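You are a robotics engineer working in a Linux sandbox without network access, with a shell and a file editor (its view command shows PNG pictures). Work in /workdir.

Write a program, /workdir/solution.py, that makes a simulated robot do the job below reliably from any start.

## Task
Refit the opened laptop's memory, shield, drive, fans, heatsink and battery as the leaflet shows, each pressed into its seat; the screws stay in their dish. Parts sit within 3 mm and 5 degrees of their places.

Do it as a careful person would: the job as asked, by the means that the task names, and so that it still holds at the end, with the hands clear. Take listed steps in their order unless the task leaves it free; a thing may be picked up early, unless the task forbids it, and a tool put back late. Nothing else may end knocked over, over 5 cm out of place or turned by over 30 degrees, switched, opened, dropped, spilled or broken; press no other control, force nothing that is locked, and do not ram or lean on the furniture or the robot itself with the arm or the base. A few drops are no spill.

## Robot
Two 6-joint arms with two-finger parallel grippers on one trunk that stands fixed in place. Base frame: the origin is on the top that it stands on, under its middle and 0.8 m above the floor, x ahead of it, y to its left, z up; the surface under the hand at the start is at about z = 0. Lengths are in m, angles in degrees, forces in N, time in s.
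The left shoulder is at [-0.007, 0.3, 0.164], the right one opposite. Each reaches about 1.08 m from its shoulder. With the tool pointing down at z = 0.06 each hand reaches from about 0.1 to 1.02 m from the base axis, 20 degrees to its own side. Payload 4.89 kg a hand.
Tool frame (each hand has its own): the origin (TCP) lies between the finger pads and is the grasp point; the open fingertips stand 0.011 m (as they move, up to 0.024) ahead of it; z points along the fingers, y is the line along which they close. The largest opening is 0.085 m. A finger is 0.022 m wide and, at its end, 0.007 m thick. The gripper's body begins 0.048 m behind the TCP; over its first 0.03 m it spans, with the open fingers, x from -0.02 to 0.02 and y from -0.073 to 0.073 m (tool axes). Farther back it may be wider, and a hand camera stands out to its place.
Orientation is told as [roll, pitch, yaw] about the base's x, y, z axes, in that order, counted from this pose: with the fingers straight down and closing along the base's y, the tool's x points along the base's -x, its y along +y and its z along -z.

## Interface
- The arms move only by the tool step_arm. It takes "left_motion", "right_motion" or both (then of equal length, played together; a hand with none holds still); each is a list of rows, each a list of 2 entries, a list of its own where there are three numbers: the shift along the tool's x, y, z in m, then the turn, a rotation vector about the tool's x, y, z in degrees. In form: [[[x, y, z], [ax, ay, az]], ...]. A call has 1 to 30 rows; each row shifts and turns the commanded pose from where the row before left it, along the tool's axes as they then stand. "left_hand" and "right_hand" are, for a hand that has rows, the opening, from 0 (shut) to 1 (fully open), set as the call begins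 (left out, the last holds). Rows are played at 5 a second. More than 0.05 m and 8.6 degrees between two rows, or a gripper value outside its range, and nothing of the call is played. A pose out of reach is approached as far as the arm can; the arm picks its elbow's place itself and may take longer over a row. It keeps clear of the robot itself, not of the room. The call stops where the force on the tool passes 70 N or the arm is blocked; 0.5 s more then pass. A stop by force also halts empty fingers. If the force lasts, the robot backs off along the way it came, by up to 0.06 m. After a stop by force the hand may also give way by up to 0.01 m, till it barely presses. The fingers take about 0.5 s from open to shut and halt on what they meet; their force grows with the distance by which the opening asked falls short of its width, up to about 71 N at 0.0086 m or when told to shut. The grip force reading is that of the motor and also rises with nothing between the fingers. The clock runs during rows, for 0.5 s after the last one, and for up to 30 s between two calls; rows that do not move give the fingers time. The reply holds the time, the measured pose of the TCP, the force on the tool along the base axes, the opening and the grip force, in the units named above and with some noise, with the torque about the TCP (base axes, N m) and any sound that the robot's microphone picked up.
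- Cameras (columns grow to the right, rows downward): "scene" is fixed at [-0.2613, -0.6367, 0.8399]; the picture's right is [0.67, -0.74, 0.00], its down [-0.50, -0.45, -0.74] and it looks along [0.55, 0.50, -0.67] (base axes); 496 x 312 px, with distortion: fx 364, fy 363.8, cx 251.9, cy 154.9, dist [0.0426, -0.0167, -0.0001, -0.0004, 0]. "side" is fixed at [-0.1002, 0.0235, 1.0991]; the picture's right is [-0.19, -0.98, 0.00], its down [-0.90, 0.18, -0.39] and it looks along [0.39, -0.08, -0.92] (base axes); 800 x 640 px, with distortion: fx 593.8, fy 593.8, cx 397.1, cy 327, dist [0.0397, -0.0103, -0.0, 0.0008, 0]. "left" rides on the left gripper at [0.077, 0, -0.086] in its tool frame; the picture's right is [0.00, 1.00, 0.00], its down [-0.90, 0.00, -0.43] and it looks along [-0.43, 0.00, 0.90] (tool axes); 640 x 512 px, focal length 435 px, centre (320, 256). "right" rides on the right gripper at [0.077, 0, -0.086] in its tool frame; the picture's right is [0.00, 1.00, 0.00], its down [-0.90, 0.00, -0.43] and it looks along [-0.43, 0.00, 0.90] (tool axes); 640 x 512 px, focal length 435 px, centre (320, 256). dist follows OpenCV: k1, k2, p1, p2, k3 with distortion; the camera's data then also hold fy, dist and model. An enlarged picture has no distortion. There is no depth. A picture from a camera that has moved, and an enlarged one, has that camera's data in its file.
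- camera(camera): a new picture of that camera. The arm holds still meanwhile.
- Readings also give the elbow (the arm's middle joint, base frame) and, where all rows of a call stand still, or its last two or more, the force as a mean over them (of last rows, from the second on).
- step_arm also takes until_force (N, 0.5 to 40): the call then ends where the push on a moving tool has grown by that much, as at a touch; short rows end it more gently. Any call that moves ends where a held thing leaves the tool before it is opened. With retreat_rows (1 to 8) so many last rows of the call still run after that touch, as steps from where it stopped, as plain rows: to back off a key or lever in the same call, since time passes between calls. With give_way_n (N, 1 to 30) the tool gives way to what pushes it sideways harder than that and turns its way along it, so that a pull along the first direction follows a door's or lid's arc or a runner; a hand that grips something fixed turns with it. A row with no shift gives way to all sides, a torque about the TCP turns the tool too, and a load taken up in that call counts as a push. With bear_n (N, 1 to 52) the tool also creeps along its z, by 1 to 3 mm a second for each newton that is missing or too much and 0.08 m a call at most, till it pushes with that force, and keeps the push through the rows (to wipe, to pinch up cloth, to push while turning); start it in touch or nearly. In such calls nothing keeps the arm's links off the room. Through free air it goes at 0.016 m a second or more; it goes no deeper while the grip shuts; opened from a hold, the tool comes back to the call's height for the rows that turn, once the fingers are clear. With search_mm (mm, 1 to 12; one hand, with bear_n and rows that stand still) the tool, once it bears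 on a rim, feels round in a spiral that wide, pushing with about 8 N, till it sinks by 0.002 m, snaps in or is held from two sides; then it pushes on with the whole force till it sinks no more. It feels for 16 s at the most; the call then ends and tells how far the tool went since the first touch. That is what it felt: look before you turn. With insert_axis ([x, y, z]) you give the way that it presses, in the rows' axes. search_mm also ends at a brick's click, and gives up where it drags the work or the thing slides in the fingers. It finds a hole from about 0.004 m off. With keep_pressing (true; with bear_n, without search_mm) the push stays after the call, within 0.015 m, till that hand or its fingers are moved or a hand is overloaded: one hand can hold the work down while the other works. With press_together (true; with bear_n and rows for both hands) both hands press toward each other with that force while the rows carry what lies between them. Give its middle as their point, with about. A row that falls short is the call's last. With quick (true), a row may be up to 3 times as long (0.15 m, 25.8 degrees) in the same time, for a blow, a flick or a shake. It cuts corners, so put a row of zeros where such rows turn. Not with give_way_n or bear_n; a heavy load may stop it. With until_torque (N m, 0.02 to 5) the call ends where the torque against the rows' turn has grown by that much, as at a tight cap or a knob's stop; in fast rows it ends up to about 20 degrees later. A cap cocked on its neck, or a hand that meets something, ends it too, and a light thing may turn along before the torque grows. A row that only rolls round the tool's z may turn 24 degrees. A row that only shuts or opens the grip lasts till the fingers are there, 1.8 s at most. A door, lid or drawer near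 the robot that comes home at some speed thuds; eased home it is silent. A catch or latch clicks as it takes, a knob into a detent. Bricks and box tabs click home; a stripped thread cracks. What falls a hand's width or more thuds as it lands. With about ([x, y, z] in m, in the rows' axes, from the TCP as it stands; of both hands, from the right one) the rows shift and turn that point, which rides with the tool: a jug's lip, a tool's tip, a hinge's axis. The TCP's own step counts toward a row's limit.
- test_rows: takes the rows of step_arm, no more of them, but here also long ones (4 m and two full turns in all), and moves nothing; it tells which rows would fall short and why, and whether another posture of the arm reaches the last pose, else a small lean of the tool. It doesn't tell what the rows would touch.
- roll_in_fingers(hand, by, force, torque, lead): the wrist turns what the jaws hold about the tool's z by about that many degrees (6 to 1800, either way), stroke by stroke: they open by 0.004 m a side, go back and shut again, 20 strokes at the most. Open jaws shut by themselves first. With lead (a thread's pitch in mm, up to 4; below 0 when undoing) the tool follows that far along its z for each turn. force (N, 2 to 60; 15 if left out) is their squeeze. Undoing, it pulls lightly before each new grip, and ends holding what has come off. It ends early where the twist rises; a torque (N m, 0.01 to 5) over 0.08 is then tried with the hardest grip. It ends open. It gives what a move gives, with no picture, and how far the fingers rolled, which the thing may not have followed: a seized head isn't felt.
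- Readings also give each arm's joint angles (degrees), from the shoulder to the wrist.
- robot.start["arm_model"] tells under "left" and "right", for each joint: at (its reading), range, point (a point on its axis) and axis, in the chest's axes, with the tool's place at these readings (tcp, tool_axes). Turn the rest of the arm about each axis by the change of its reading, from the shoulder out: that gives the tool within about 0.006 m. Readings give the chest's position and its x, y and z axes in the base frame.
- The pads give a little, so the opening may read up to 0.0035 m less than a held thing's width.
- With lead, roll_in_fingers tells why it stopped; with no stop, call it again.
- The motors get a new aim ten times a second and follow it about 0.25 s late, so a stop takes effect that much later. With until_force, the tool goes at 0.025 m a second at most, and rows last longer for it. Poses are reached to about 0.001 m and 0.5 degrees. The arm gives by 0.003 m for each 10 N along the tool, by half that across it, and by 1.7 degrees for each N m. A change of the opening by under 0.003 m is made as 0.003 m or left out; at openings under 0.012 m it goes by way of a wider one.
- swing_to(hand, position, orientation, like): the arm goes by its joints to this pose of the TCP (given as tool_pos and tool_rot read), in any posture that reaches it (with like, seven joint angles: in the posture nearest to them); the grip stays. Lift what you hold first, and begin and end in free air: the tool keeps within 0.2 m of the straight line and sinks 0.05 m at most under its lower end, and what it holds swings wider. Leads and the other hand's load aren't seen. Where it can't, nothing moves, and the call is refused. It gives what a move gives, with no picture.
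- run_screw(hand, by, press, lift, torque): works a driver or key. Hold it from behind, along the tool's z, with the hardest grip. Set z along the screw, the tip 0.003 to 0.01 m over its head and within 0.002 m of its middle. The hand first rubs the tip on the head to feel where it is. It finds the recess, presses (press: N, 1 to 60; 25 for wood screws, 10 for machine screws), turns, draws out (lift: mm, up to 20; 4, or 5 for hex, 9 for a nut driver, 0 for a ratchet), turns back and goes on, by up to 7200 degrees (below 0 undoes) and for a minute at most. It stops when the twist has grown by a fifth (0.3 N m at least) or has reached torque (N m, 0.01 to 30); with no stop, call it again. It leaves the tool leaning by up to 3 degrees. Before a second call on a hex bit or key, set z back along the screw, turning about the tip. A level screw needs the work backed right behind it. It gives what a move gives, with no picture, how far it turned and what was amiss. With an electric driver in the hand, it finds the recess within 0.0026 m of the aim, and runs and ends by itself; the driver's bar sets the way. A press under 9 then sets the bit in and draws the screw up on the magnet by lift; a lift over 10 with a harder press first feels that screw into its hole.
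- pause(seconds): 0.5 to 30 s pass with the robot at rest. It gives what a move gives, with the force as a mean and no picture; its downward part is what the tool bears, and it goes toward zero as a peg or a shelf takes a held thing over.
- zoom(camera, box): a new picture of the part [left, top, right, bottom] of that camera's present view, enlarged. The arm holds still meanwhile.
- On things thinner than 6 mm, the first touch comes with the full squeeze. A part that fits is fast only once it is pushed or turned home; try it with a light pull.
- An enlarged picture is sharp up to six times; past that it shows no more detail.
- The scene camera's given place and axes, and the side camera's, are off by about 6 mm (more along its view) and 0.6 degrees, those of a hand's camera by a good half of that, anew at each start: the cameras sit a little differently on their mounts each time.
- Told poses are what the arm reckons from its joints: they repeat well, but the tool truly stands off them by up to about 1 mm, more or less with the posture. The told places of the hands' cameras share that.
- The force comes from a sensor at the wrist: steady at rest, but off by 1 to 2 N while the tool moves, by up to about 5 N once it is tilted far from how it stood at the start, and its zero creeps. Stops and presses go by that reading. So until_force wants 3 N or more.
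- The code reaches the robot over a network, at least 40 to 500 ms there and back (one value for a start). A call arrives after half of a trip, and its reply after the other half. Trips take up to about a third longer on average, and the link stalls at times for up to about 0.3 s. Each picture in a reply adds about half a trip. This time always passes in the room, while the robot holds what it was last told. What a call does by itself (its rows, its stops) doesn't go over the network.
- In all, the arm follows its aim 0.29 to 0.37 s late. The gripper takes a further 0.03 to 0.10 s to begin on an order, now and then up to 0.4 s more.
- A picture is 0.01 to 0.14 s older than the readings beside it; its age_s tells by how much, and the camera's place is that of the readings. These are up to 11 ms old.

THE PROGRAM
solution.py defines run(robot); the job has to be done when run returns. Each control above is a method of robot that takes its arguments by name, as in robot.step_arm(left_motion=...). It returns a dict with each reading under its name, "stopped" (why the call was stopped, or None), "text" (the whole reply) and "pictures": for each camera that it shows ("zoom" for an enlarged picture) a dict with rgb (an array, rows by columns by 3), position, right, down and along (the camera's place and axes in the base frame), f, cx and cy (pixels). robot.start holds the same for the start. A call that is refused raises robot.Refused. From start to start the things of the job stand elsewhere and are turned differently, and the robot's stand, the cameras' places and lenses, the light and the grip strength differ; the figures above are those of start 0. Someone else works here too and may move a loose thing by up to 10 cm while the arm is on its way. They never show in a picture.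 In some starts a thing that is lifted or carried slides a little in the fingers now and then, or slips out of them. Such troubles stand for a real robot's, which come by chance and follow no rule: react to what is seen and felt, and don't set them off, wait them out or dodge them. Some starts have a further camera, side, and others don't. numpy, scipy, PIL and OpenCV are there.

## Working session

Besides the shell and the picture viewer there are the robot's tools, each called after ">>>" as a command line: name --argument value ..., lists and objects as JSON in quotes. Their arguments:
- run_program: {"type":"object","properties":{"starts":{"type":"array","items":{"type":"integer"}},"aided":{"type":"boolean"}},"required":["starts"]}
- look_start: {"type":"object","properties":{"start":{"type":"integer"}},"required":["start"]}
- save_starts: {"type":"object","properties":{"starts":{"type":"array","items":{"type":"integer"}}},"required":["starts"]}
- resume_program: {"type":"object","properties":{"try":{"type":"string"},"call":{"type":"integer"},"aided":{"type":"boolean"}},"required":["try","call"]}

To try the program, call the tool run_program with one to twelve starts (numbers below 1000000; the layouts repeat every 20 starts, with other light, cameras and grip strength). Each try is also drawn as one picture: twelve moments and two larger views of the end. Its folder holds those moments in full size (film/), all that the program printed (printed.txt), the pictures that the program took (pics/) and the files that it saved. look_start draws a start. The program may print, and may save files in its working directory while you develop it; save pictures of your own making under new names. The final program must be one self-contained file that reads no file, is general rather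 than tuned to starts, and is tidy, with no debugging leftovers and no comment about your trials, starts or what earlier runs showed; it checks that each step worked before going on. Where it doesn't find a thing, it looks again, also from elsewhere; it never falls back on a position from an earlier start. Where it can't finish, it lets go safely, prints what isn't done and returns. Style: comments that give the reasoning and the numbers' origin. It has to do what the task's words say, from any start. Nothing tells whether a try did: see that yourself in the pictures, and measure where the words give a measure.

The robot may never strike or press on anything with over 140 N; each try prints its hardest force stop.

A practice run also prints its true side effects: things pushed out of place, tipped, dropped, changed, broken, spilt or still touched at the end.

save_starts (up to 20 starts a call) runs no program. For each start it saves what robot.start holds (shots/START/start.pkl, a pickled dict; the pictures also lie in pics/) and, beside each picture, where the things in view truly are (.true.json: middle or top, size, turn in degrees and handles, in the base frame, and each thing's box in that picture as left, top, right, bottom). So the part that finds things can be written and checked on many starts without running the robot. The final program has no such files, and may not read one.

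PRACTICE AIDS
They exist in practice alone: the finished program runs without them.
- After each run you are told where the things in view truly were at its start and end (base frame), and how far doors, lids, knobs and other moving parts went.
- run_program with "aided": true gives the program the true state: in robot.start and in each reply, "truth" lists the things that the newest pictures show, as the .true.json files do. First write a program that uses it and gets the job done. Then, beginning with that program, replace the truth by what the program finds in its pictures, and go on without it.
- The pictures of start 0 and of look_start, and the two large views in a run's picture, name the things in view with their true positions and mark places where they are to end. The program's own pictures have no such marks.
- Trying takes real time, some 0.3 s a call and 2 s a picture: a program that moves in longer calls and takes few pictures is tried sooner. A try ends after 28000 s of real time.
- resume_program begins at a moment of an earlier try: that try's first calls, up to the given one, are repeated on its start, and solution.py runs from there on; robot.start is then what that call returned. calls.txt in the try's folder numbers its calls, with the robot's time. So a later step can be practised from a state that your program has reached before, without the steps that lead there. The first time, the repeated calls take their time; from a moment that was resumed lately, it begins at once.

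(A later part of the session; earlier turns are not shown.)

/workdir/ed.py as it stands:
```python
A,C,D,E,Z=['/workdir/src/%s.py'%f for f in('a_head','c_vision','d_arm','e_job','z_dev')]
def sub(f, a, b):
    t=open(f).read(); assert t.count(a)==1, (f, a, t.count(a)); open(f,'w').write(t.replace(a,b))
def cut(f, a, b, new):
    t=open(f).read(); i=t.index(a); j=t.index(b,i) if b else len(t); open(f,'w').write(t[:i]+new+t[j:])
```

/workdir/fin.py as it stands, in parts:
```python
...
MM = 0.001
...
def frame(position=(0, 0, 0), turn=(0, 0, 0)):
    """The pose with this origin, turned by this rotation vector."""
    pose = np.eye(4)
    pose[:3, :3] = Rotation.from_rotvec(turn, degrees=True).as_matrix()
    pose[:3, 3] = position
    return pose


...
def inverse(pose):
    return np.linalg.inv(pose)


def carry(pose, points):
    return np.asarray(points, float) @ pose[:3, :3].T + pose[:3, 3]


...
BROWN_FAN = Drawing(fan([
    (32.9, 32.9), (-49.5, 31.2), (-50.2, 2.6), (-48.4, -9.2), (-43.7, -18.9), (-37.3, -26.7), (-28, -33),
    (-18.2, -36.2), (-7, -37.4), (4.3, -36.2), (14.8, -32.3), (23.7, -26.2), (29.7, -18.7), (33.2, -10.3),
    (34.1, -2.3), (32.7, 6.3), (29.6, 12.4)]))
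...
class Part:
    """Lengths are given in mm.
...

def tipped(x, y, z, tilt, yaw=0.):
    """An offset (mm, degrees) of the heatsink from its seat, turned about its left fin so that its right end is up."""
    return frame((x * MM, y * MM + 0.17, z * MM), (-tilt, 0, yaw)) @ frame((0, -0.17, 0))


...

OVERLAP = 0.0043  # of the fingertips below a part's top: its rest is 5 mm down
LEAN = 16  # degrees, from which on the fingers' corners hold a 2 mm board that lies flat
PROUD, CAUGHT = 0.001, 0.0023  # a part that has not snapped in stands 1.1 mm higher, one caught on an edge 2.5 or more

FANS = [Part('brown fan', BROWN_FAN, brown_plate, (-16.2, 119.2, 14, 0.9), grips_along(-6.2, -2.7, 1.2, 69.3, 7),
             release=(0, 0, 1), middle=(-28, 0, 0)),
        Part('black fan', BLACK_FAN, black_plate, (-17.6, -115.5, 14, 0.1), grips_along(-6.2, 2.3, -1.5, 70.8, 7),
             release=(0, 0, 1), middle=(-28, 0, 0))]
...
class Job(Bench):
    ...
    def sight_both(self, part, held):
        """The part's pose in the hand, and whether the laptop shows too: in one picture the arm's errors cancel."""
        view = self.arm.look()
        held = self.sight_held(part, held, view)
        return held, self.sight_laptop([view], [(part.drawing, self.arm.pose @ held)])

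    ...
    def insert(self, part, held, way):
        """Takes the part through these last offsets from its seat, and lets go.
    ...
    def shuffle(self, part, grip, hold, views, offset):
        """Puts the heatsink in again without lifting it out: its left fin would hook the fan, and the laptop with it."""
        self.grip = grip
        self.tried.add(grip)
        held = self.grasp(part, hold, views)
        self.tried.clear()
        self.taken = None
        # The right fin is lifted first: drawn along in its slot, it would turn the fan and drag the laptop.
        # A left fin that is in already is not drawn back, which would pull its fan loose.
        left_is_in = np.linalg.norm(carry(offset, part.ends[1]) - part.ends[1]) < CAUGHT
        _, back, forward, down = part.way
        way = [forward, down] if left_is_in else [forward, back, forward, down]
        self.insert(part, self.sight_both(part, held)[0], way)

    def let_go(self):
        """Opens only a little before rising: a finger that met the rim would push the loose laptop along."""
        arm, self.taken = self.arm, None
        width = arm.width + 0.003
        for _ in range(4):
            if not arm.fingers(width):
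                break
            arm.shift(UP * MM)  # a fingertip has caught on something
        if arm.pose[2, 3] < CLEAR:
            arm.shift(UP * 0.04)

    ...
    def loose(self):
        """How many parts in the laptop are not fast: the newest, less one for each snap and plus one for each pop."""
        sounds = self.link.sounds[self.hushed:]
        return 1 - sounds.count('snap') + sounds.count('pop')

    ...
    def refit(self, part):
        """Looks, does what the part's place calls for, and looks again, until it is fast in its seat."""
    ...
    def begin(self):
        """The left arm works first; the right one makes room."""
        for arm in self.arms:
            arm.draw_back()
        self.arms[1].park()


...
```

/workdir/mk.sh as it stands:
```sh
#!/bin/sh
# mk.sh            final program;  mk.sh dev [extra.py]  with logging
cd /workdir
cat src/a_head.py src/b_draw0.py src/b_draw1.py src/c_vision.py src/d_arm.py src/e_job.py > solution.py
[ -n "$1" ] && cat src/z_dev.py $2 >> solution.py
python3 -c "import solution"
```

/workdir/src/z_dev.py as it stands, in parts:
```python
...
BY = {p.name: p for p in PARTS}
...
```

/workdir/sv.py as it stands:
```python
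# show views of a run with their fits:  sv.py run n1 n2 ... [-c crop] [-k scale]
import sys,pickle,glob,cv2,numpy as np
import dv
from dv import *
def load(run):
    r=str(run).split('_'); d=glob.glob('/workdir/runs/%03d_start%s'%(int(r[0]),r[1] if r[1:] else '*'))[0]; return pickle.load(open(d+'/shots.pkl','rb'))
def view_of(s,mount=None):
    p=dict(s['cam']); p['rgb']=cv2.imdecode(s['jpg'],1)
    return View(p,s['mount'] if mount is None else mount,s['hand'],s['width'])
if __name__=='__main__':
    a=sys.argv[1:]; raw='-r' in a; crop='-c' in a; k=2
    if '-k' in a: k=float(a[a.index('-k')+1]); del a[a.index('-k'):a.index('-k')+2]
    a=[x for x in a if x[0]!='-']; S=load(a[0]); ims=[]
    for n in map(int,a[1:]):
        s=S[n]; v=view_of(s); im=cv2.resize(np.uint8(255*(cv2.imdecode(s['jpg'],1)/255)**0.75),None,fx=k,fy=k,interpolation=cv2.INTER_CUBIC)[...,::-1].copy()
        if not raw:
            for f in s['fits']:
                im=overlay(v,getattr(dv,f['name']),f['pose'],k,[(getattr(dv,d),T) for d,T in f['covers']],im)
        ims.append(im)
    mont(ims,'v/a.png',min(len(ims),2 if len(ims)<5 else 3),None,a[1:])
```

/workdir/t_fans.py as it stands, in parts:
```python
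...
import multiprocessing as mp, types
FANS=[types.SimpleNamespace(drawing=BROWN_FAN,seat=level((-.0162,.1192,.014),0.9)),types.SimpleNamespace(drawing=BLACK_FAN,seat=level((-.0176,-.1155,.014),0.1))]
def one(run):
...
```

```bash
cd /workdir && python3 ev.py 112 | grep -v "brown ok\|black ok" | tr '\n' ' ' | sed 's/112_/\n/g'; echo; python3 t_fans.py 112_60 112_66 112_69 112_78 112_62 112_64 112_68 112_61 112_63 112_67 112_65 112_72 | cut -c1-120
```

```text
start60   heatsink ok [157-319] g0 R L2.8 SH pp 
start61   heatsink ok [150-368] g0 SH R SH R L0.5 pp 
start62   ... g0 R L3.3 SH R L3.4 SH 
start63   heatsink ok [152-355] g0 L4.3 SH SH R pp 
start64   heatsink ok [145-328] g0 SH SH!!!! heatsink: the load shifted ppppp 
start65   heatsink ok [150-260] g0 p 
start66   heatsink ok [150-324] g0 SH R SH p 
start67   heatsink ok [153-308] g0 R SH p 
start68   heatsink ok [139-273] g0 R p 
start69   ... g0 R L2.4 SH L2.5 SH L2.4 
start72   ... g0 !between g1 R L3.4 SH SH SH 
start78   ... g0 L3.4 SH L3.3 SH L3.5 SH 
== 112_60
 236 (-0.2 -0.5 -1.8) (-0.3  0.0  0.1) [y0.08 Lx-0.9 z3.3 Rx-1.6 z4.3 p-0.9]  1 pick place bl pick place
 266 (-0.3 -1.0 -2.0) (-0.4  0.0  0.2) [y-0.39 Lx0.0 z3.7 Rx0.1 z0.1 p0.0]  1 rub
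 278 (-0.1 -0.7 -1.9) (-0.4 -0.2  0.2) [y-0.51 Lx-0.3 z3.5 Rx-0.4 z0.2 p-0.3]  1 
 294 (-0.2 -0.9 -1.8) (-0.4  0.1  0.1) [y-0.12 Lx-0.3 z1.6 Rx-0.7 z0.4 p-0.2]  2 shuffle
 319 (-0.0 -0.4 -1.6) (-0.3 -0.0  0.2) [y-0.10 Lx-0.3 z0.4 Rx0.0 z-0.8 p-0.3]  0 br he5
== 112_66
 242 (-0.1 -0.3 -0.2) (-0.4 -0.0  0.5) [y0.45 Lx-4.1 z2.5 Rx-0.0 z5.3 p-0.1]  1 pick place bl pick place
 261 (-0.2 -0.4 -0.1) (-0.4  0.2  0.5) [y0.57 Lx-2.6 z2.2 Rx-0.4 z5.3 p-0.3]  1 shuffle
 293 (-0.2 -0.7 -1.0) (-0.2 -0.0  1.0) [y-0.47 Lx-1.8 z3.3 Rx1.1 z0.2 p0.3]  1 rub
 310 (-0.1 -0.7 -1.0) (-0.2  0.2  0.3) [y0.29 Lx-0.1 z1.9 Rx0.3 z0.2 p0.2]  1 shuffle
 324 (-0.1 -0.8 -1.0) (-0.2  0.3  0.3) [y-0.06 Lx-0.4 z0.5 Rx0.3 z-0.9 p-0.1]  0 he5
== 112_69
 246 (-0.1 -0.2 -0.3) (-0.2 -0.2 -0.1) [y-0.17 Lx-0.5 z4.4 Rx-1.7 z4.7 p-1.2]  1 pick place bl pick place
 275 (-0.1 -0.3 -0.4) (-0.3 -0.2  0.1) [y-0.41 Lx0.0 z4.0 Rx-0.2 z0.4 p-0.2]  2 rub
 289 (-0.1 -0.4 -0.6) (-0.3 -0.1  0.3) [y-0.59 Lx0.3 z3.1 Rx-0.5 z0.4 p-0.1]  2 
 308 (-0.4 -0.6 -0.0) (-0.3 -0.1  0.0) [y-0.40 Lx0.1 z3.5 Rx-0.6 z0.6 p-0.2]  2 shuffle
 320 (-0.5 -0.7 -0.2) (-0.3 -0.1  0.1) [y-0.53 Lx0.3 z3.1 Rx-0.5 z0.4 p-0.0]  2 
 339 (-0.4 -0.6  0.1) (-0.3 -0.1  0.1) [y-0.43 Lx-0.4 z3.4 Rx0.0 z0.4 p-0.2]  2 shuffle
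== 112_78
 238 (-0.1 -0.5  0.2) (-0.3  0.0 -0.3) [y-0.38 Lx-1.1 z3.7 Rx0.3 z0.7 p-0.2]  1 pick place bl pick place
 249 (-0.2 -0.5  0.1) (-0.4  0.0 -0.0) [y-0.37 Lx-1.0 z3.5 Rx0.3 z0.3 p-0.2]  1 
 268 (-0.2 -0.6 -0.0) (-0.4 -0.1 -0.1) [y-0.47 Lx0.1 z3.4 Rx-0.4 z0.4 p-0.4]  1 shuffle
 278 (-0.2 -0.6  0.0) (-0.2 -0.1 -0.4) [y-0.50 Lx0.2 z3.1 Rx-0.6 z0.6 p0.0]  1 
 294 (-0.3 -0.7 -0.0) (-0.3 -0.0 -0.3) [y-0.37 Lx1.2 z3.6 Rx-0.8 z0.7 p-0.1]  2 shuffle
 304 (-0.2 -0.6 -0.1) (-0.3 -0.1 -0.4) [y-0.49 Lx1.1 z3.5 Rx-0.8 z0.8 p-0.1]  2 
== 112_62
 298 (-0.2 -0.4 -0.5) (-0.4 -0.2 -0.2) [y0.89 Lx0.7 z4.5 Rx-2.1 z8.3 p-4.1]  1 pick place bl pick place
 312 (-0.1 -0.3 -0.5) (-0.3 -0.2 -0.2) [y-0.58 Lx0.3 z4.1 Rx-0.6 z0.2 p-0.1]  1 rub
 322 (-0.3 -0.6 -0.8) (-0.4 -0.1 -0.1) [y-0.57 Lx-0.1 z4.4 Rx-0.3 z-0.1 p-0.1]  1 
 341 (-0.3 -0.4  0.0) (-0.6 -0.3 -0.2) [y-0.40 Lx-1.6 z4.3 Rx0.5 z5.4 p-1.2]  1 shuffle
 354 (-0.3 -0.7 -0.5) (-0.6 -0.2 -0.6) [y-0.62 Lx0.8 z4.0 Rx-1.4 z0.1 p-0.2]  1 rub
 364 (-0.3 -0.7 -0.5) (-0.6 -0.3 -0.6) [y-0.69 Lx0.9 z3.7 Rx-1.3 z0.1 p-0.1]  1 
== 112_64
 230 (-0.1 -0.3 -0.9) (-0.2 -0.2  0.3) [y0.65 Lx-4.2 z2.4 Rx-0.9 z5.2 p-0.0]  1 pick place bl pick place
 246 (-0.1 -0.4 -0.8) (-0.3  0.1  0.7) [y-0.32 Lx-6.7 z2.2 Rx0.0 z-0.7 p0.3]  1 shuffle
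 262 (-0.0 -0.2 -0.7) ( 0.2 -0.0  0.0) [y0.34 Lx-0.5 z1.7 Rx0.4 z0.4 p-0.1]  1 shuffle
 328 (-0.1 -0.6 -1.3) ( 0.1  0.4  0.0) [y0.04 Lx-0.5 z-0.0 Rx0.4 z-0.5 p-0.1]  0 he5 br bl he5 br
== 112_68
 226 (-0.1 -0.5 -0.9) (-0.3 -0.2 -0.1) [y0.90 Lx0.8 z1.4 Rx-1.1 z4.9 p0.1]  1 pick place bl pick place
 256 (-0.1 -0.7 -0.8) (-0.3  0.0  0.1) [y-0.11 Lx-0.1 z2.1 Rx0.4 z0.1 p0.4]  1 rub
 273 (-0.1 -0.8 -0.8) (-0.4  0.2  0.0) [y0.13 Lx-0.9 z1.8 Rx0.3 z-0.8 p0.2]  0 he5
== 112_61
 234 (-0.1 -0.2 -1.1) (-0.3 -0.2  0.6) [y0.60 Lx-4.2 z2.7 Rx-0.8 z5.1 p0.3]  1 pick place bl pick place
 251 (-0.1 -0.3 -1.2) (-0.3  0.0  0.6) [y0.97 Lx-1.2 z2.3 Rx-0.2 z5.6 p0.2]  1 shuffle
 279 (-0.0 -0.2 -1.0) (-0.4 -0.1  0.7) [y0.24 Lx-3.1 z1.8 Rx1.8 z4.3 p1.0]  1 rub
 298 (-0.1 -0.3 -1.1) (-0.3 -0.0  0.7) [y0.79 Lx-1.2 z2.5 Rx0.6 z4.8 p0.3]  1 shuffle
 330 (-0.0 -0.3 -0.9) (-0.4  0.0  0.7) [y-0.30 Lx-1.1 z3.9 Rx0.7 z0.1 p0.2]  1 rub
 368 (-0.1 -0.4 -0.6) (-0.3  0.2  0.6) [y-0.02 Lx-0.4 z0.2 Rx0.3 z-0.7 p-0.0]  0 he5 br
== 112_63
 245 (-0.1 -0.3 -1.8) (-0.3 -0.1  0.0) [y-0.04 Lx-1.2 z4.4 Rx0.0 z0.3 p-0.2]  1 pick place bl pick place
 259 (-0.1 -0.4 -1.8) (-0.4 -0.0  0.0) [y-0.04 Lx-1.1 z4.3 Rx-0.1 z0.4 p-0.2]  1 
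 276 (-0.1 -0.5 -1.6) (-0.2 -0.2 -0.3) [y0.46 Lx-3.8 z2.6 Rx0.4 z5.2 p0.1]  2 shuffle
 295 (-0.1 -0.6 -1.6) (-0.2 -0.1 -0.1) [y1.11 Lx-0.8 z2.3 Rx-0.5 z5.2 p0.4]  2 shuffle
 323 (-0.1 -0.7 -1.6) (-0.1  0.1  0.2) [y0.02 Lx-0.9 z1.9 Rx0.4 z0.7 p0.3]  2 rub
 355 (-0.1 -0.2 -1.5) (-0.0 -0.0  0.2) [y-0.12 Lx-0.9 z2.0 Rx0.6 z-1.2 p0.0]  0 br he5
== 112_67
 250 (-0.1 -0.4 -2.0) (-0.3  0.0 -0.7) [y1.19 Lx-0.6 z2.2 Rx-0.8 z5.4 p0.4]  1 pick place bl pick place
 278 (-0.1 -0.8 -1.4) (-0.3  0.1 -0.7) [y-0.14 Lx-1.0 z2.8 Rx3.1 z4.4 p1.3]  1 rub
 294 (-0.1 -0.8 -1.6) (-0.5  0.4  0.1) [y0.38 Lx-0.3 z1.6 Rx0.3 z0.3 p0.0]  1 shuffle
 308 (-0.1 -0.8 -1.3) (-0.5  0.5  0.0) [y0.04 Lx-0.0 z-0.0 Rx0.1 z-0.6 p-0.1]  0 he5
== 112_65
 242 ( 0.0 -0.0 -1.9) (-0.5 -0.4  0.1) [y-0.23 Lx0.1 z2.1 Rx-0.4 z0.2 p-0.5]  1 pick place bl pick place
 260 (-0.0 -0.2 -1.7) (-0.3 -0.3  0.1) [y-0.16 Lx-0.1 z0.7 Rx-0.1 z-0.6 p-0.2]  0 he5
== 112_72
 231 (-0.2 -0.8 -2.0) (-0.3 -0.1 -0.0) [y-0.31 Lx0.4 z3.7 Rx-1.0 z4.1 p-0.9]  1 place bl pick pick place
 243 (-0.2 -0.6 -2.1) (-0.3 -0.0 -0.6) [y-0.50 Lx0.1 z4.3 Rx-0.2 z0.1 p-0.3]  1 rub
 254 (-0.1 -0.8 -2.0) (-0.3  0.0 -0.6) [y-0.45 Lx0.3 z3.6 Rx-0.6 z0.1 p0.0]  1 
 273 (-0.2 -0.8 -1.9) (-0.3  0.1 -0.6) [y0.27 Lx-3.9 z2.5 Rx1.1 z4.6 p0.2]  2 shuffle
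 292 (-0.3 -1.1 -2.0) (-0.4  0.3 -0.8) [y0.65 Lx-2.8 z2.2 Rx0.4 z4.8 p0.2]  2 shuffle
```

```bash
cd /workdir && python3 - <<'EOF'
from ed import *
cut(E, "def tipped(", "OVERLAP = 0.0043", '''def tipped(x, y, z, tilt, pitch=0., yaw=0.):
    """An offset (mm, degrees) of the heatsink, turned about its left fin's back end: right end up, front down."""
    corner = frame((-0.033, 0.17, 0))
    return corner @ frame(np.multiply((x, y, z), MM), (-tilt, pitch, yaw)) @ inverse(corner)


# The heatsink's fins go between the fans and the side walls, with less play than the arm's aim is good to, and an
# antenna lead overhangs the left fin's front corner. The fingers let the heatsink pivot at 0.25 N m, so aiming that fin
# deeper than it can go keeps it bearing down with a harmless newton.
THREADING = [
    # It comes down 7 mm farther back, is moved against the wall so that it leaves the fan's edge, and sinks to the floor.
    tipped(-7, 0.8, 0, 2.5, 1.2), tipped(-7, 0.8, -1, 2.7, 1.2), tipped(-7, 1.5, -1, 2.7, 1.2), tipped(-7, 1.5, -6, 3.8, 1.2),
    # It is slid forward, nose down under the lead; the turn makes up for its lagging.
    tipped(1.2, 1.4, -6, 3.8, 1.2, -0.45),
    # The right fin is only laid on the edge of its fan, 5 mm up, and is rubbed into its slot afterwards.
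    tipped(0.8, 1.2, -6, 2.2, 0.3, -0.3)]

''')
sub(E, """FANS = [Part('brown fan', BROWN_FAN, brown_plate, (-16.2, 119.2, 14, 0.9),""", """# A seat keeps its fan turned as it was set. Half a degree takes the fans' front corners out of the fins' way.
FANS = [Part('brown fan', BROWN_FAN, brown_plate, (-16.2, 119, 14, -0.5),""")
sub(E, "(-17.6, -115.5, 14, 0.1)", "(-17.7, -115.5, 14, 0.5)")
cut(E, "        # The right fin is lifted first", "    def let_go", '''        # The right fin is lifted first: drawn along in its slot, it would turn the fan and drag the laptop.
        # A left fin that is in already is not drawn back, which would pull its fan loose.
        left_is_in = np.linalg.norm(carry(offset, part.ends[1]) - part.ends[1]) < CAUGHT
        way = part.way[-2:] if left_is_in else [tipped(0, 0, 4, 2), tipped(-7, 0.8, 4, 2, 1.2), *part.way[1:]]
        self.insert(part, self.sight_both(part, held)[0], way)

''')
EOF
cat > exp.py <<'EOF'

def dev_run(robot):
    global ROUNDS
    job = Job(robot)
    job.begin()
    for part in FANS: job.refit(part)
    ROUNDS = 8
    job.refit(BY['heatsink'])
EOF
sed -i 's/level((-.0162,.1192,.014),0.9)/level((-.0162,.119,.014),0)/; s/level((-.0176,-.1155,.014),0.1)/level((-.0177,-.1155,.014),0)/' t_fans.py
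./mk.sh dev exp.py
```

```text
(no output)
```

>>> run_program --starts '[62,63,64,67,68,65,60,61,66,69,72,78]' --aided true

```text
start 62: the program ran to its end; ended at 614 s after 292 calls; force stops 0; side effects: none; picture: runs/113_start62/film.png
truly, at the start (base frame, m): memory module middle [0.228, 0.734, 0.016], turned -91.0 degrees; memory shield middle [0.163, 0.734, 0.013], turned -91.0 degrees; teal ssd middle [0.196, 0.639, 0.016], turned -1.0 degrees; brown cooling fan middle [0.186, 0.931, 0.018], turned -91.0 degrees; black cooling fan middle [0.189, 0.841, 0.018], turned -91.0 degrees; heatsink middle [0.336, 0.793, 0.016], turned -91.0 degrees; laptop battery middle [0.474, 0.17, 0.005], turned -90.0 degrees; red antenna lead middle [0.363, 0.097, 0.045], turned to 150.0 degrees (shut 0.0, open 150.0); test button middle [0.584, -0.093, 0.026], slid to -0.0 (shut 0.0, open 0.002); nylon spudger middle [0.38, -0.035, 0.003], turned 87.0 degrees; drive tester middle [0.59, -0.06, 0.012], turned -90.0 degrees; left fan wheel middle [0.198, 0.934, 0.018], turned to 0.0 degrees (shut 0.0, open 360.0); laptop parts rest middle [0.259, 0.788, 0.008], turned -91.0 degrees; right fan wheel middle [0.197, 0.834, 0.018], turned to -0.0 degrees (shut 0.0, open 360.0); blue memory module middle [0.385, -0.13, 0.001], turned -95.0 degrees; tweezers leg middle [0.313, 0.057, 0.004], turned to -0.0 degrees (shut 0.0, open 3.0)
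truly, at the end (base frame, m): memory module middle [0.228, 0.734, 0.016], turned -91.0 degrees; memory shield middle [0.163, 0.734, 0.013], turned -91.0 degrees; teal ssd middle [0.196, 0.639, 0.016], turned -1.0 degrees; brown cooling fan middle [0.272, 0.42, 0.011], turned -91.0 degrees; black cooling fan middle [0.274, 0.194, 0.011], turned -90.0 degrees; heatsink middle [0.262, 0.302, 0.012], turned -90.0 degrees; laptop battery middle [0.474, 0.17, 0.005], turned -90.0 degrees; opened laptop middle [0.298, 0.302, 0.012], turned -90.0 degrees; keyboard connector latch middle [0.315, 0.288, 0.012], turned to -0.0 degrees (shut 0.0, open 90.0); backlight connector latch middle [0.315, 0.262, 0.012], turned to -0.0 degrees (shut 0.0, open 90.0); sensor connector latch middle [0.315, 0.252, 0.012], turned to -0.0 degrees (shut 0.0, open 90.0); laptop lid middle [0.3, 0.302, 0.003], turned to -0.0 degrees (shut 0.0, open 135.0); touchpad connector latch middle [0.315, 0.326, 0.012], turned to -0.0 degrees (shut 0.0, open 90.0); backlight ribbon cable middle [0.326, 0.262, 0.01], turned to -0.0 degrees (shut 0.0, open 50.0); usb board connector latch middle [0.314, 0.222, 0.012], turned to -0.0 degrees (shut 0.0, open 90.0); sensor ribbon cable middle [0.327, 0.252, 0.01], turned to -0.0 degrees (shut 0.0, open 50.0)
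truly, parts that move: red antenna lead turns from 0 (shut) to 150 (open) degrees: 150 at the start, 150 to 150 on the way, 150 at the end; test button slides from 0 (shut) to 2 (open) mm: -0 at the start, -0 to -0 on the way, -0 at the end; left fan wheel turns from 0 (shut) to 360 (open) degrees: 0 at the start, -0.1 to 0.2 on the way, -0.1 at the end; right fan wheel turns from 0 (shut) to 360 (open) degrees: -0 at the start, -0.4 to 0.7 on the way, 0.7 at the end; tweezers leg turns from 0 (shut) to 3 (open) degrees: -0 at the start, -0 to -0 on the way, -0 at the end; usb board ribbon cable turns from 0 (shut) to 50 (open) degrees: -0 at the start, -0 to -0 on the way, -0 at the end; keyboard ribbon cable turns from 0 (shut) to 50 (open) degrees: -0 at the start, -0 to -0 on the way, -0 at the end; blower trigger slides from 0 (shut) to 3 (open) mm: -0 at the start, -0 to -0 on the way, -0 at the end
real 913 s; 2 troubles; sspss 3 seated

start 63: the program ran to its end; ended at 503 s after 235 calls; force stops 0; side effects: none; picture: runs/113_start63/film.png
truly, at the start (base frame, m): memory module middle [0.228, 0.127, 0.016], turned -91.0 degrees; memory shield middle [0.163, 0.129, 0.013], turned -91.0 degrees; teal ssd middle [0.194, 0.033, 0.016], turned -1.0 degrees; brown cooling fan middle [0.189, 0.325, 0.018], turned -91.0 degrees; black cooling fan middle [0.19, 0.235, 0.018], turned -91.0 degrees; heatsink middle [0.337, 0.186, 0.016], turned -91.0 degrees; laptop battery middle [0.474, -0.43, 0.005], turned -90.0 degrees; bit magnetiser middle [0.435, -0.021, 0.01], turned -90.0 degrees; laptop leaflet middle [0.585, -0.05, 0.133], turned -90.0 degrees; red screwdriver middle [0.33, -0.062, 0.007], turned 98.0 degrees; red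 antenna lead middle [0.362, -0.503, 0.045], turned to 150.0 degrees (shut 0.0, open 150.0); keyboard ribbon cable middle [0.338, -0.314, 0.009], turned to -0.0 degrees (shut 0.0, open 50.0); sensor ribbon cable middle [0.327, -0.35, 0.01], turned to -0.0 degrees (shut 0.0, open 50.0); backlight ribbon cable middle [0.326, -0.339, 0.01], turned to -0.0 degrees (shut 0.0, open 50.0); usb board ribbon cable middle [0.331, -0.38, 0.009], turned to -0.0 degrees (shut 0.0, open 50.0); keyboard connector latch middle [0.314, -0.314, 0.012], turned to -0.0 degrees (shut 0.0, open 90.0)
truly, at the end (base frame, m): memory module middle [0.228, 0.127, 0.016], turned -91.0 degrees; memory shield middle [0.163, 0.129, 0.013], turned -91.0 degrees; teal ssd middle [0.194, 0.033, 0.016], turned -1.0 degrees; brown cooling fan middle [0.271, -0.183, 0.011], turned -91.0 degrees; black cooling fan middle [0.274, -0.408, 0.011], turned -89.0 degrees; heatsink middle [0.262, -0.3, 0.012], turned -90.0 degrees; laptop battery middle [0.474, -0.43, 0.005], turned -90.0 degrees; opened laptop middle [0.298, -0.3, 0.012], turned -90.0 degrees; keyboard connector latch middle [0.314, -0.314, 0.012], turned to -0.0 degrees (shut 0.0, open 90.0); blue precision screwdriver middle [0.152, -0.287, 0.011], turned 1.0 degrees; backlight connector latch middle [0.315, -0.339, 0.012], turned to -0.0 degrees (shut 0.0, open 90.0); sensor connector latch middle [0.315, -0.35, 0.012], turned to -0.0 degrees (shut 0.0, open 90.0); laptop lid middle [0.299, -0.3, 0.003], turned to -0.0 degrees (shut 0.0, open 135.0); touchpad connector latch middle [0.314, -0.276, 0.012], turned to -0.0 degrees (shut 0.0, open 90.0); backlight ribbon cable middle [0.326, -0.339, 0.01], turned to -0.0 degrees (shut 0.0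, open 50.0); usb board connector latch middle [0.314, -0.379, 0.012], turned to -0.0 degrees (shut 0.0, open 90.0)
truly, parts that move: red antenna lead turns from 0 (shut) to 150 (open) degrees: 150 at the start, 150 to 150 on the way, 150 at the end; keyboard ribbon cable turns from 0 (shut) to 50 (open) degrees: -0 at the start, -0 to -0 on the way, -0 at the end; sensor ribbon cable turns from 0 (shut) to 50 (open) degrees: -0 at the start, -0 to -0 on the way, -0 at the end; backlight ribbon cable turns from 0 (shut) to 50 (open) degrees: -0 at the start, -0 to -0 on the way, -0 at the end; usb board ribbon cable turns from 0 (shut) to 50 (open) degrees: -0 at the start, -0 to -0 on the way, -0 at the end; keyboard connector latch turns from 0 (shut) to 90 (open) degrees: -0 at the start, -0 to -0 on the way, -0 at the end; touchpad ribbon cable turns from 0 (shut) to 50 (open) degrees: -0 at the start, -0 to -0 on the way, 0 at the end; laptop lid turns from 0 (shut) to 135 (open) degrees: -0 at the start, -0 to -0 on the way, -0 at the end
real 695 s; 0 troubles; sss 3 seated

start 64: the program ran to its end; ended at 690 s after 266 calls; force stops 0; side effects: none; picture: runs/113_start64/film.png
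truly, at the start (base frame, m): memory module middle [0.235, 0.12, 0.016], turned -90.0 degrees; memory shield middle [0.17, 0.12, 0.013], turned -90.0 degrees; teal ssd middle [0.203, 0.025, 0.016], turned 0.0 degrees; brown cooling fan middle [0.191, 0.317, 0.018], turned -90.0 degrees; black cooling fan middle [0.195, 0.227, 0.018], turned -90.0 degrees; heatsink middle [0.342, 0.181, 0.016], turned -90.0 degrees; laptop battery middle [0.474, -0.43, 0.005], turned -90.0 degrees; laptop leaflet middle [0.58, -0.044, 0.133], turned -90.0 degrees; bit magnetiser middle [0.435, -0.021, 0.01], turned -90.0 degrees; red screwdriver middle [0.33, -0.062, 0.007], turned 98.0 degrees; touchpad ribbon cable middle [0.338, -0.276, 0.009], turned to -0.0 degrees (shut 0.0, open 50.0); touchpad connector latch middle [0.314, -0.276, 0.012], turned to -0.0 degrees (shut 0.0, open 90.0); keyboard ribbon cable middle [0.338, -0.314, 0.009], turned to -0.0 degrees (shut 0.0, open 50.0); keyboard connector latch middle [0.314, -0.314, 0.012], turned to -0.0 degrees (shut 0.0, open 90.0); audio board ribbon cable middle [0.325, -0.217, 0.01], turned to -0.0 degrees (shut 0.0, open 50.0); laptop parts rest middle [0.265, 0.175, 0.008], turned -90.0 degrees
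truly, at the end (base frame, m): memory module middle [0.235, 0.12, 0.016], turned -90.0 degrees; memory shield middle [0.17, 0.12, 0.013], turned -90.0 degrees; teal ssd middle [0.203, 0.025, 0.016], turned 0.0 degrees; brown cooling fan middle [0.271, -0.182, 0.011], turned -91.0 degrees; black cooling fan middle [0.274, -0.408, 0.011], turned -89.0 degrees; heatsink middle [0.262, -0.3, 0.012], turned -90.0 degrees; laptop battery middle [0.474, -0.43, 0.005], turned -90.0 degrees; opened laptop middle [0.298, -0.3, 0.012], turned -90.0 degrees; keyboard connector latch middle [0.314, -0.314, 0.012], turned to -0.0 degrees (shut 0.0, open 90.0); blue precision screwdriver middle [0.152, -0.287, 0.011], turned 1.0 degrees; backlight connector latch middle [0.315, -0.339, 0.012], turned to -0.0 degrees (shut 0.0, open 90.0); touchpad connector latch middle [0.314, -0.276, 0.012], turned to -0.0 degrees (shut 0.0, open 90.0); laptop lid middle [0.299, -0.3, 0.003], turned to -0.0 degrees (shut 0.0, open 135.0); sensor connector latch middle [0.315, -0.35, 0.012], turned to -0.0 degrees (shut 0.0, open 90.0); backlight ribbon cable middle [0.326, -0.339, 0.01], turned to -0.0 degrees (shut 0.0, open 50.0); sensor ribbon cable middle [0.327, -0.35, 0.01], turned to 0.0 degrees (shut 0.0, open 50.0)
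truly, parts that move: touchpad ribbon cable turns from 0 (shut) to 50 (open) degrees: -0 at the start, -0 to -0 on the way, -0 at the end; touchpad connector latch turns from 0 (shut) to 90 (open) degrees: -0 at the start, -0 to -0 on the way, -0 at the end; keyboard ribbon cable turns from 0 (shut) to 50 (open) degrees: -0 at the start, -0 to -0 on the way, -0 at the end; keyboard connector latch turns from 0 (shut) to 90 (open) degrees: -0 at the start, -0 to -0 on the way, -0 at the end; audio board ribbon cable turns from 0 (shut) to 50 (open) degrees: -0 at the start, -0 to -0 on the way, -0 at the end; audio board connector latch turns from 0 (shut) to 90 (open) degrees: -0 at the start, -0 to -0 on the way, -0 at the end; right fan wheel turns from 0 (shut) to 360 (open) degrees: -0 at the start, -0.6 to -0 on the way, -0.1 at the end; backlight ribbon cable turns from 0 (shut) to 50 (open) degrees: -0 at the start, -0 to -0 on the way, -0 at the end
real 914 s; 0 troubles; sspssps 3 seated

start 67: the program ran to its end; ended at 516 s after 217 calls; force stops 0; side effects: none; picture: runs/113_start67/film.png
truly, at the start (base frame, m): memory module middle [0.235, 0.12, 0.016], turned -90.0 degrees; memory shield middle [0.17, 0.12, 0.013], turned -90.0 degrees; teal ssd middle [0.203, 0.025, 0.016], turned 0.0 degrees; brown cooling fan middle [0.191, 0.317, 0.018], turned -90.0 degrees; black cooling fan middle [0.195, 0.227, 0.018], turned -90.0 degrees; heatsink middle [0.342, 0.181, 0.016], turned -90.0 degrees; laptop battery middle [0.474, -0.43, 0.005], turned -90.0 degrees; keyboard ribbon cable middle [0.338, -0.314, 0.009], turned to -0.0 degrees (shut 0.0, open 50.0); bit magnetiser middle [0.435, -0.021, 0.01], turned -90.0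 degrees; backlight ribbon cable middle [0.326, -0.339, 0.01], turned to -0.0 degrees (shut 0.0, open 50.0); sensor ribbon cable middle [0.327, -0.35, 0.01], turned to -0.0 degrees (shut 0.0, open 50.0); touchpad ribbon cable middle [0.338, -0.276, 0.009], turned to -0.0 degrees (shut 0.0, open 50.0); usb board ribbon cable middle [0.331, -0.38, 0.009], turned to -0.0 degrees (shut 0.0, open 50.0); keyboard connector latch middle [0.314, -0.314, 0.012], turned to -0.0 degrees (shut 0.0, open 90.0); usb board connector latch middle [0.314, -0.379, 0.012], turned to -0.0 degrees (shut 0.0, open 90.0); red screwdriver middle [0.33, -0.062, 0.007], turned 98.0 degrees
truly, at the end (base frame, m): memory module middle [0.235, 0.12, 0.016], turned -90.0 degrees; memory shield middle [0.17, 0.12, 0.013], turned -90.0 degrees; teal ssd middle [0.203, 0.025, 0.016], turned 0.0 degrees; brown cooling fan middle [0.271, -0.183, 0.011], turned -91.0 degrees; black cooling fan middle [0.274, -0.408, 0.011], turned -89.0 degrees; heatsink middle [0.262, -0.3, 0.012], turned -90.0 degrees; laptop battery middle [0.474, -0.43, 0.005], turned -90.0 degrees; opened laptop middle [0.298, -0.3, 0.012], turned -90.0 degrees; keyboard connector latch middle [0.315, -0.314, 0.012], turned to -0.0 degrees (shut 0.0, open 90.0); blue precision screwdriver middle [0.152, -0.287, 0.011], turned 1.0 degrees; backlight connector latch middle [0.315, -0.339, 0.012], turned to -0.0 degrees (shut 0.0, open 90.0); sensor connector latch middle [0.315, -0.35, 0.012], turned to -0.0 degrees (shut 0.0, open 90.0); laptop lid middle [0.299, -0.3, 0.003], turned to -0.0 degrees (shut 0.0, open 135.0); touchpad connector latch middle [0.314, -0.276, 0.012], turned to -0.0 degrees (shut 0.0, open 90.0);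 backlight ribbon cable middle [0.326, -0.339, 0.01], turned to -0.0 degrees (shut 0.0, open 50.0); usb board connector latch middle [0.314, -0.379, 0.012], turned to -0.0 degrees (shut 0.0, open 90.0)
truly, parts that move: keyboard ribbon cable turns from 0 (shut) to 50 (open) degrees: -0 at the start, -0 to -0 on the way, 0 at the end; backlight ribbon cable turns from 0 (shut) to 50 (open) degrees: -0 at the start, -0 to -0 on the way, -0 at the end; sensor ribbon cable turns from 0 (shut) to 50 (open) degrees: -0 at the start, -0 to -0 on the way, -0 at the end; touchpad ribbon cable turns from 0 (shut) to 50 (open) degrees: -0 at the start, -0 to -0 on the way, 0 at the end; usb board ribbon cable turns from 0 (shut) to 50 (open) degrees: -0 at the start, -0 to -0 on the way, -0 at the end; keyboard connector latch turns from 0 (shut) to 90 (open) degrees: -0 at the start, -0 to -0 on the way, -0 at the end; usb board connector latch turns from 0 (shut) to 90 (open) degrees: -0 at the start, -0 to -0 on the way, -0 at the end; red antenna lead turns from 0 (shut) to 150 (open) degrees: 150 at the start, 150 to 150 on the way, 150 at the end
real 719 s; 0 troubles; sss 3 seated

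start 68: the program ran to its end; ended at 545 s after 257 calls; force stops 0; side effects: none; picture: runs/113_start68/film.png
truly, at the start (base frame, m): memory module middle [0.229, 0.121, 0.016], turned -90.0 degrees; memory shield middle [0.163, 0.122, 0.013], turned -90.0 degrees; teal ssd middle [0.196, 0.026, 0.016], turned 0.0 degrees; brown cooling fan middle [0.186, 0.319, 0.018], turned -90.0 degrees; black cooling fan middle [0.189, 0.228, 0.018], turned -90.0 degrees; heatsink middle [0.336, 0.181, 0.016], turned -90.0 degrees; laptop battery middle [0.474, -0.43, 0.005], turned -90.0 degrees; keyboard ribbon cable middle [0.338, -0.314, 0.009], turned to -0.0 degrees (shut 0.0, open 50.0); backlight ribbon cable middle [0.326, -0.339, 0.01], turned to -0.0 degrees (shut 0.0, open 50.0); sensor ribbon cable middle [0.327, -0.35, 0.01], turned to -0.0 degrees (shut 0.0, open 50.0); usb board ribbon cable middle [0.331, -0.38, 0.009], turned to -0.0 degrees (shut 0.0, open 50.0); touchpad ribbon cable middle [0.338, -0.276, 0.009], turned to -0.0 degrees (shut 0.0, open 50.0); red antenna lead middle [0.362, -0.503, 0.045], turned to 150.0 degrees (shut 0.0, open 150.0); keyboard connector latch middle [0.314, -0.314, 0.012], turned to -0.0 degrees (shut 0.0, open 90.0); usb board connector latch middle [0.314, -0.379, 0.012], turned to -0.0 degrees (shut 0.0, open 90.0); laptop lid middle [0.299, -0.3, 0.003], turned to -0.0 degrees (shut 0.0, open 135.0)
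truly, at the end (base frame, m): memory module middle [0.229, 0.121, 0.016], turned -90.0 degrees; memory shield middle [0.163, 0.122, 0.013], turned -90.0 degrees; teal ssd middle [0.196, 0.026, 0.016], turned 0.0 degrees; brown cooling fan middle [0.271, -0.182, 0.011], turned -91.0 degrees; black cooling fan middle [0.274, -0.408, 0.011], turned -89.0 degrees; heatsink middle [0.262, -0.3, 0.012], turned -90.0 degrees; laptop battery middle [0.474, -0.43, 0.005], turned -90.0 degrees; opened laptop middle [0.298, -0.3, 0.012], turned -90.0 degrees; keyboard connector latch middle [0.314, -0.314, 0.012], turned to -0.0 degrees (shut 0.0, open 90.0); blue precision screwdriver middle [0.152, -0.287, 0.011], turned 1.0 degrees; backlight connector latch middle [0.315, -0.339, 0.012], turned to -0.0 degrees (shut 0.0, open 90.0); laptop lid middle [0.299, -0.3, 0.003], turned to -0.0 degrees (shut 0.0, open 135.0); sensor connector latch middle [0.315, -0.35, 0.012], turned to -0.0 degrees (shut 0.0, open 90.0); touchpad connector latch middle [0.314, -0.276, 0.012], turned to -0.0 degrees (shut 0.0, open 90.0); backlight ribbon cable middle [0.326, -0.339, 0.01], turned to -0.0 degrees (shut 0.0, open 50.0); usb board connector latch middle [0.314, -0.379, 0.012], turned to -0.0 degrees (shut 0.0, open 90.0)
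truly, parts that move: keyboard ribbon cable turns from 0 (shut) to 50 (open) degrees: -0 at the start, -0 to -0 on the way, -0 at the end; backlight ribbon cable turns from 0 (shut) to 50 (open) degrees: -0 at the start, -0 to -0 on the way, -0 at the end; sensor ribbon cable turns from 0 (shut) to 50 (open) degrees: -0 at the start, -0 to -0 on the way, -0 at the end; usb board ribbon cable turns from 0 (shut) to 50 (open) degrees: -0 at the start, -0 to -0 on the way, -0 at the end; touchpad ribbon cable turns from 0 (shut) to 50 (open) degrees: -0 at the start, -0 to -0 on the way, -0 at the end; red antenna lead turns from 0 (shut) to 150 (open) degrees: 150 at the start, 150 to 150 on the way, 150 at the end; keyboard connector latch turns from 0 (shut) to 90 (open) degrees: -0 at the start, -0 to -0 on the way, -0 at the end; usb board connector latch turns from 0 (shut) to 90 (open) degrees: -0 at the start, -0 to -0 on the way, -0 at the end
real 792 s; 1 troubles; sspspss 3 seated

start 65: the program ran to its end; ended at 518 s after 238 calls; force stops 0; side effects: none; picture: runs/113_start65/film.png
truly, at the start (base frame, m): memory module middle [0.235, 0.12, 0.016], turned -90.0 degrees; memory shield middle [0.17, 0.12, 0.013], turned -90.0 degrees; teal ssd middle [0.203, 0.025, 0.016], turned 0.0 degrees; brown cooling fan middle [0.191, 0.317, 0.018], turned -90.0 degrees; black cooling fan middle [0.195, 0.227, 0.018], turned -90.0 degrees; heatsink middle [0.342, 0.181, 0.016], turned -90.0 degrees; laptop battery middle [0.474, -0.43, 0.005], turned -90.0 degrees; drive tester middle [0.59, -0.66, 0.012], turned -90.0 degrees; test button middle [0.584, -0.693, 0.026], slid to -0.0 (shut 0.0, open 0.002); laptop leaflet middle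 [0.581, -0.044, 0.133], turned -89.0 degrees; bit magnetiser middle [0.435, -0.021, 0.01], turned -90.0 degrees; drive tester plug middle [0.728, -0.8, 0.15], turned -90.0 degrees; red screwdriver middle [0.33, -0.062, 0.007], turned 98.0 degrees; nylon spudger middle [0.38, -0.635, 0.003], turned 87.0 degrees; laptop parts rest middle [0.265, 0.175, 0.008], turned -90.0 degrees; drive tester cord middle [0.696, -0.758, 0.026]
truly, at the end (base frame, m): memory module middle [0.235, 0.12, 0.016], turned -90.0 degrees; memory shield middle [0.17, 0.12, 0.013], turned -90.0 degrees; teal ssd middle [0.203, 0.025, 0.016], turned 0.0 degrees; brown cooling fan middle [0.271, -0.182, 0.011], turned -90.0 degrees; black cooling fan middle [0.274, -0.408, 0.011], turned -89.0 degrees; heatsink middle [0.262, -0.3, 0.012], turned -90.0 degrees; laptop battery middle [0.474, -0.43, 0.005], turned -90.0 degrees; opened laptop middle [0.298, -0.3, 0.012], turned -90.0 degrees; keyboard connector latch middle [0.314, -0.314, 0.012], turned to -0.0 degrees (shut 0.0, open 90.0); blue precision screwdriver middle [0.152, -0.287, 0.011], turned 1.0 degrees; backlight connector latch middle [0.315, -0.339, 0.012], turned to -0.0 degrees (shut 0.0, open 90.0); sensor connector latch middle [0.315, -0.35, 0.012], turned to -0.0 degrees (shut 0.0, open 90.0); laptop lid middle [0.299, -0.3, 0.003], turned to -0.0 degrees (shut 0.0, open 135.0); touchpad connector latch middle [0.314, -0.276, 0.012], turned to -0.0 degrees (shut 0.0, open 90.0); backlight ribbon cable middle [0.326, -0.339, 0.01], turned to -0.0 degrees (shut 0.0, open 50.0); usb board connector latch middle [0.314, -0.379, 0.012], turned to -0.0 degrees (shut 0.0, open 90.0)
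truly, parts that move: test button slides from 0 (shut) to 2 (open) mm: -0 at the start, -0 to -0 on the way, -0 at the end; right fan wheel turns from 0 (shut) to 360 (open) degrees: -0 at the start, -0.4 to 0.1 on the way, 0.1 at the end; tweezers leg turns from 0 (shut) to 3 (open) degrees: -0 at the start, -0 to -0 on the way, -0 at the end; usb board ribbon cable turns from 0 (shut) to 50 (open) degrees: -0 at the start, -0 to -0 on the way, -0 at the end; white antenna lead turns from 0 (shut) to 150 (open) degrees: 0 at the start, 0 to 0 on the way, 0 at the end; left fan wheel turns from 0 (shut) to 360 (open) degrees: 0 at the start, -0.1 to 0 on the way, -0.1 at the end; audio board ribbon cable turns from 0 (shut) to 50 (open) degrees: -0 at the start, -0 to -0 on the way, -0 at the end; keyboard connector latch turns from 0 (shut) to 90 (open) degrees: -0 at the start, -0 to -0 on the way, -0 at the end
real 720 s; 0 troubles; sss 3 seated

start 60: the program ran to its end; ended at 505 s after 253 calls; force stops 0; side effects: none; picture: runs/113_start60/film.png
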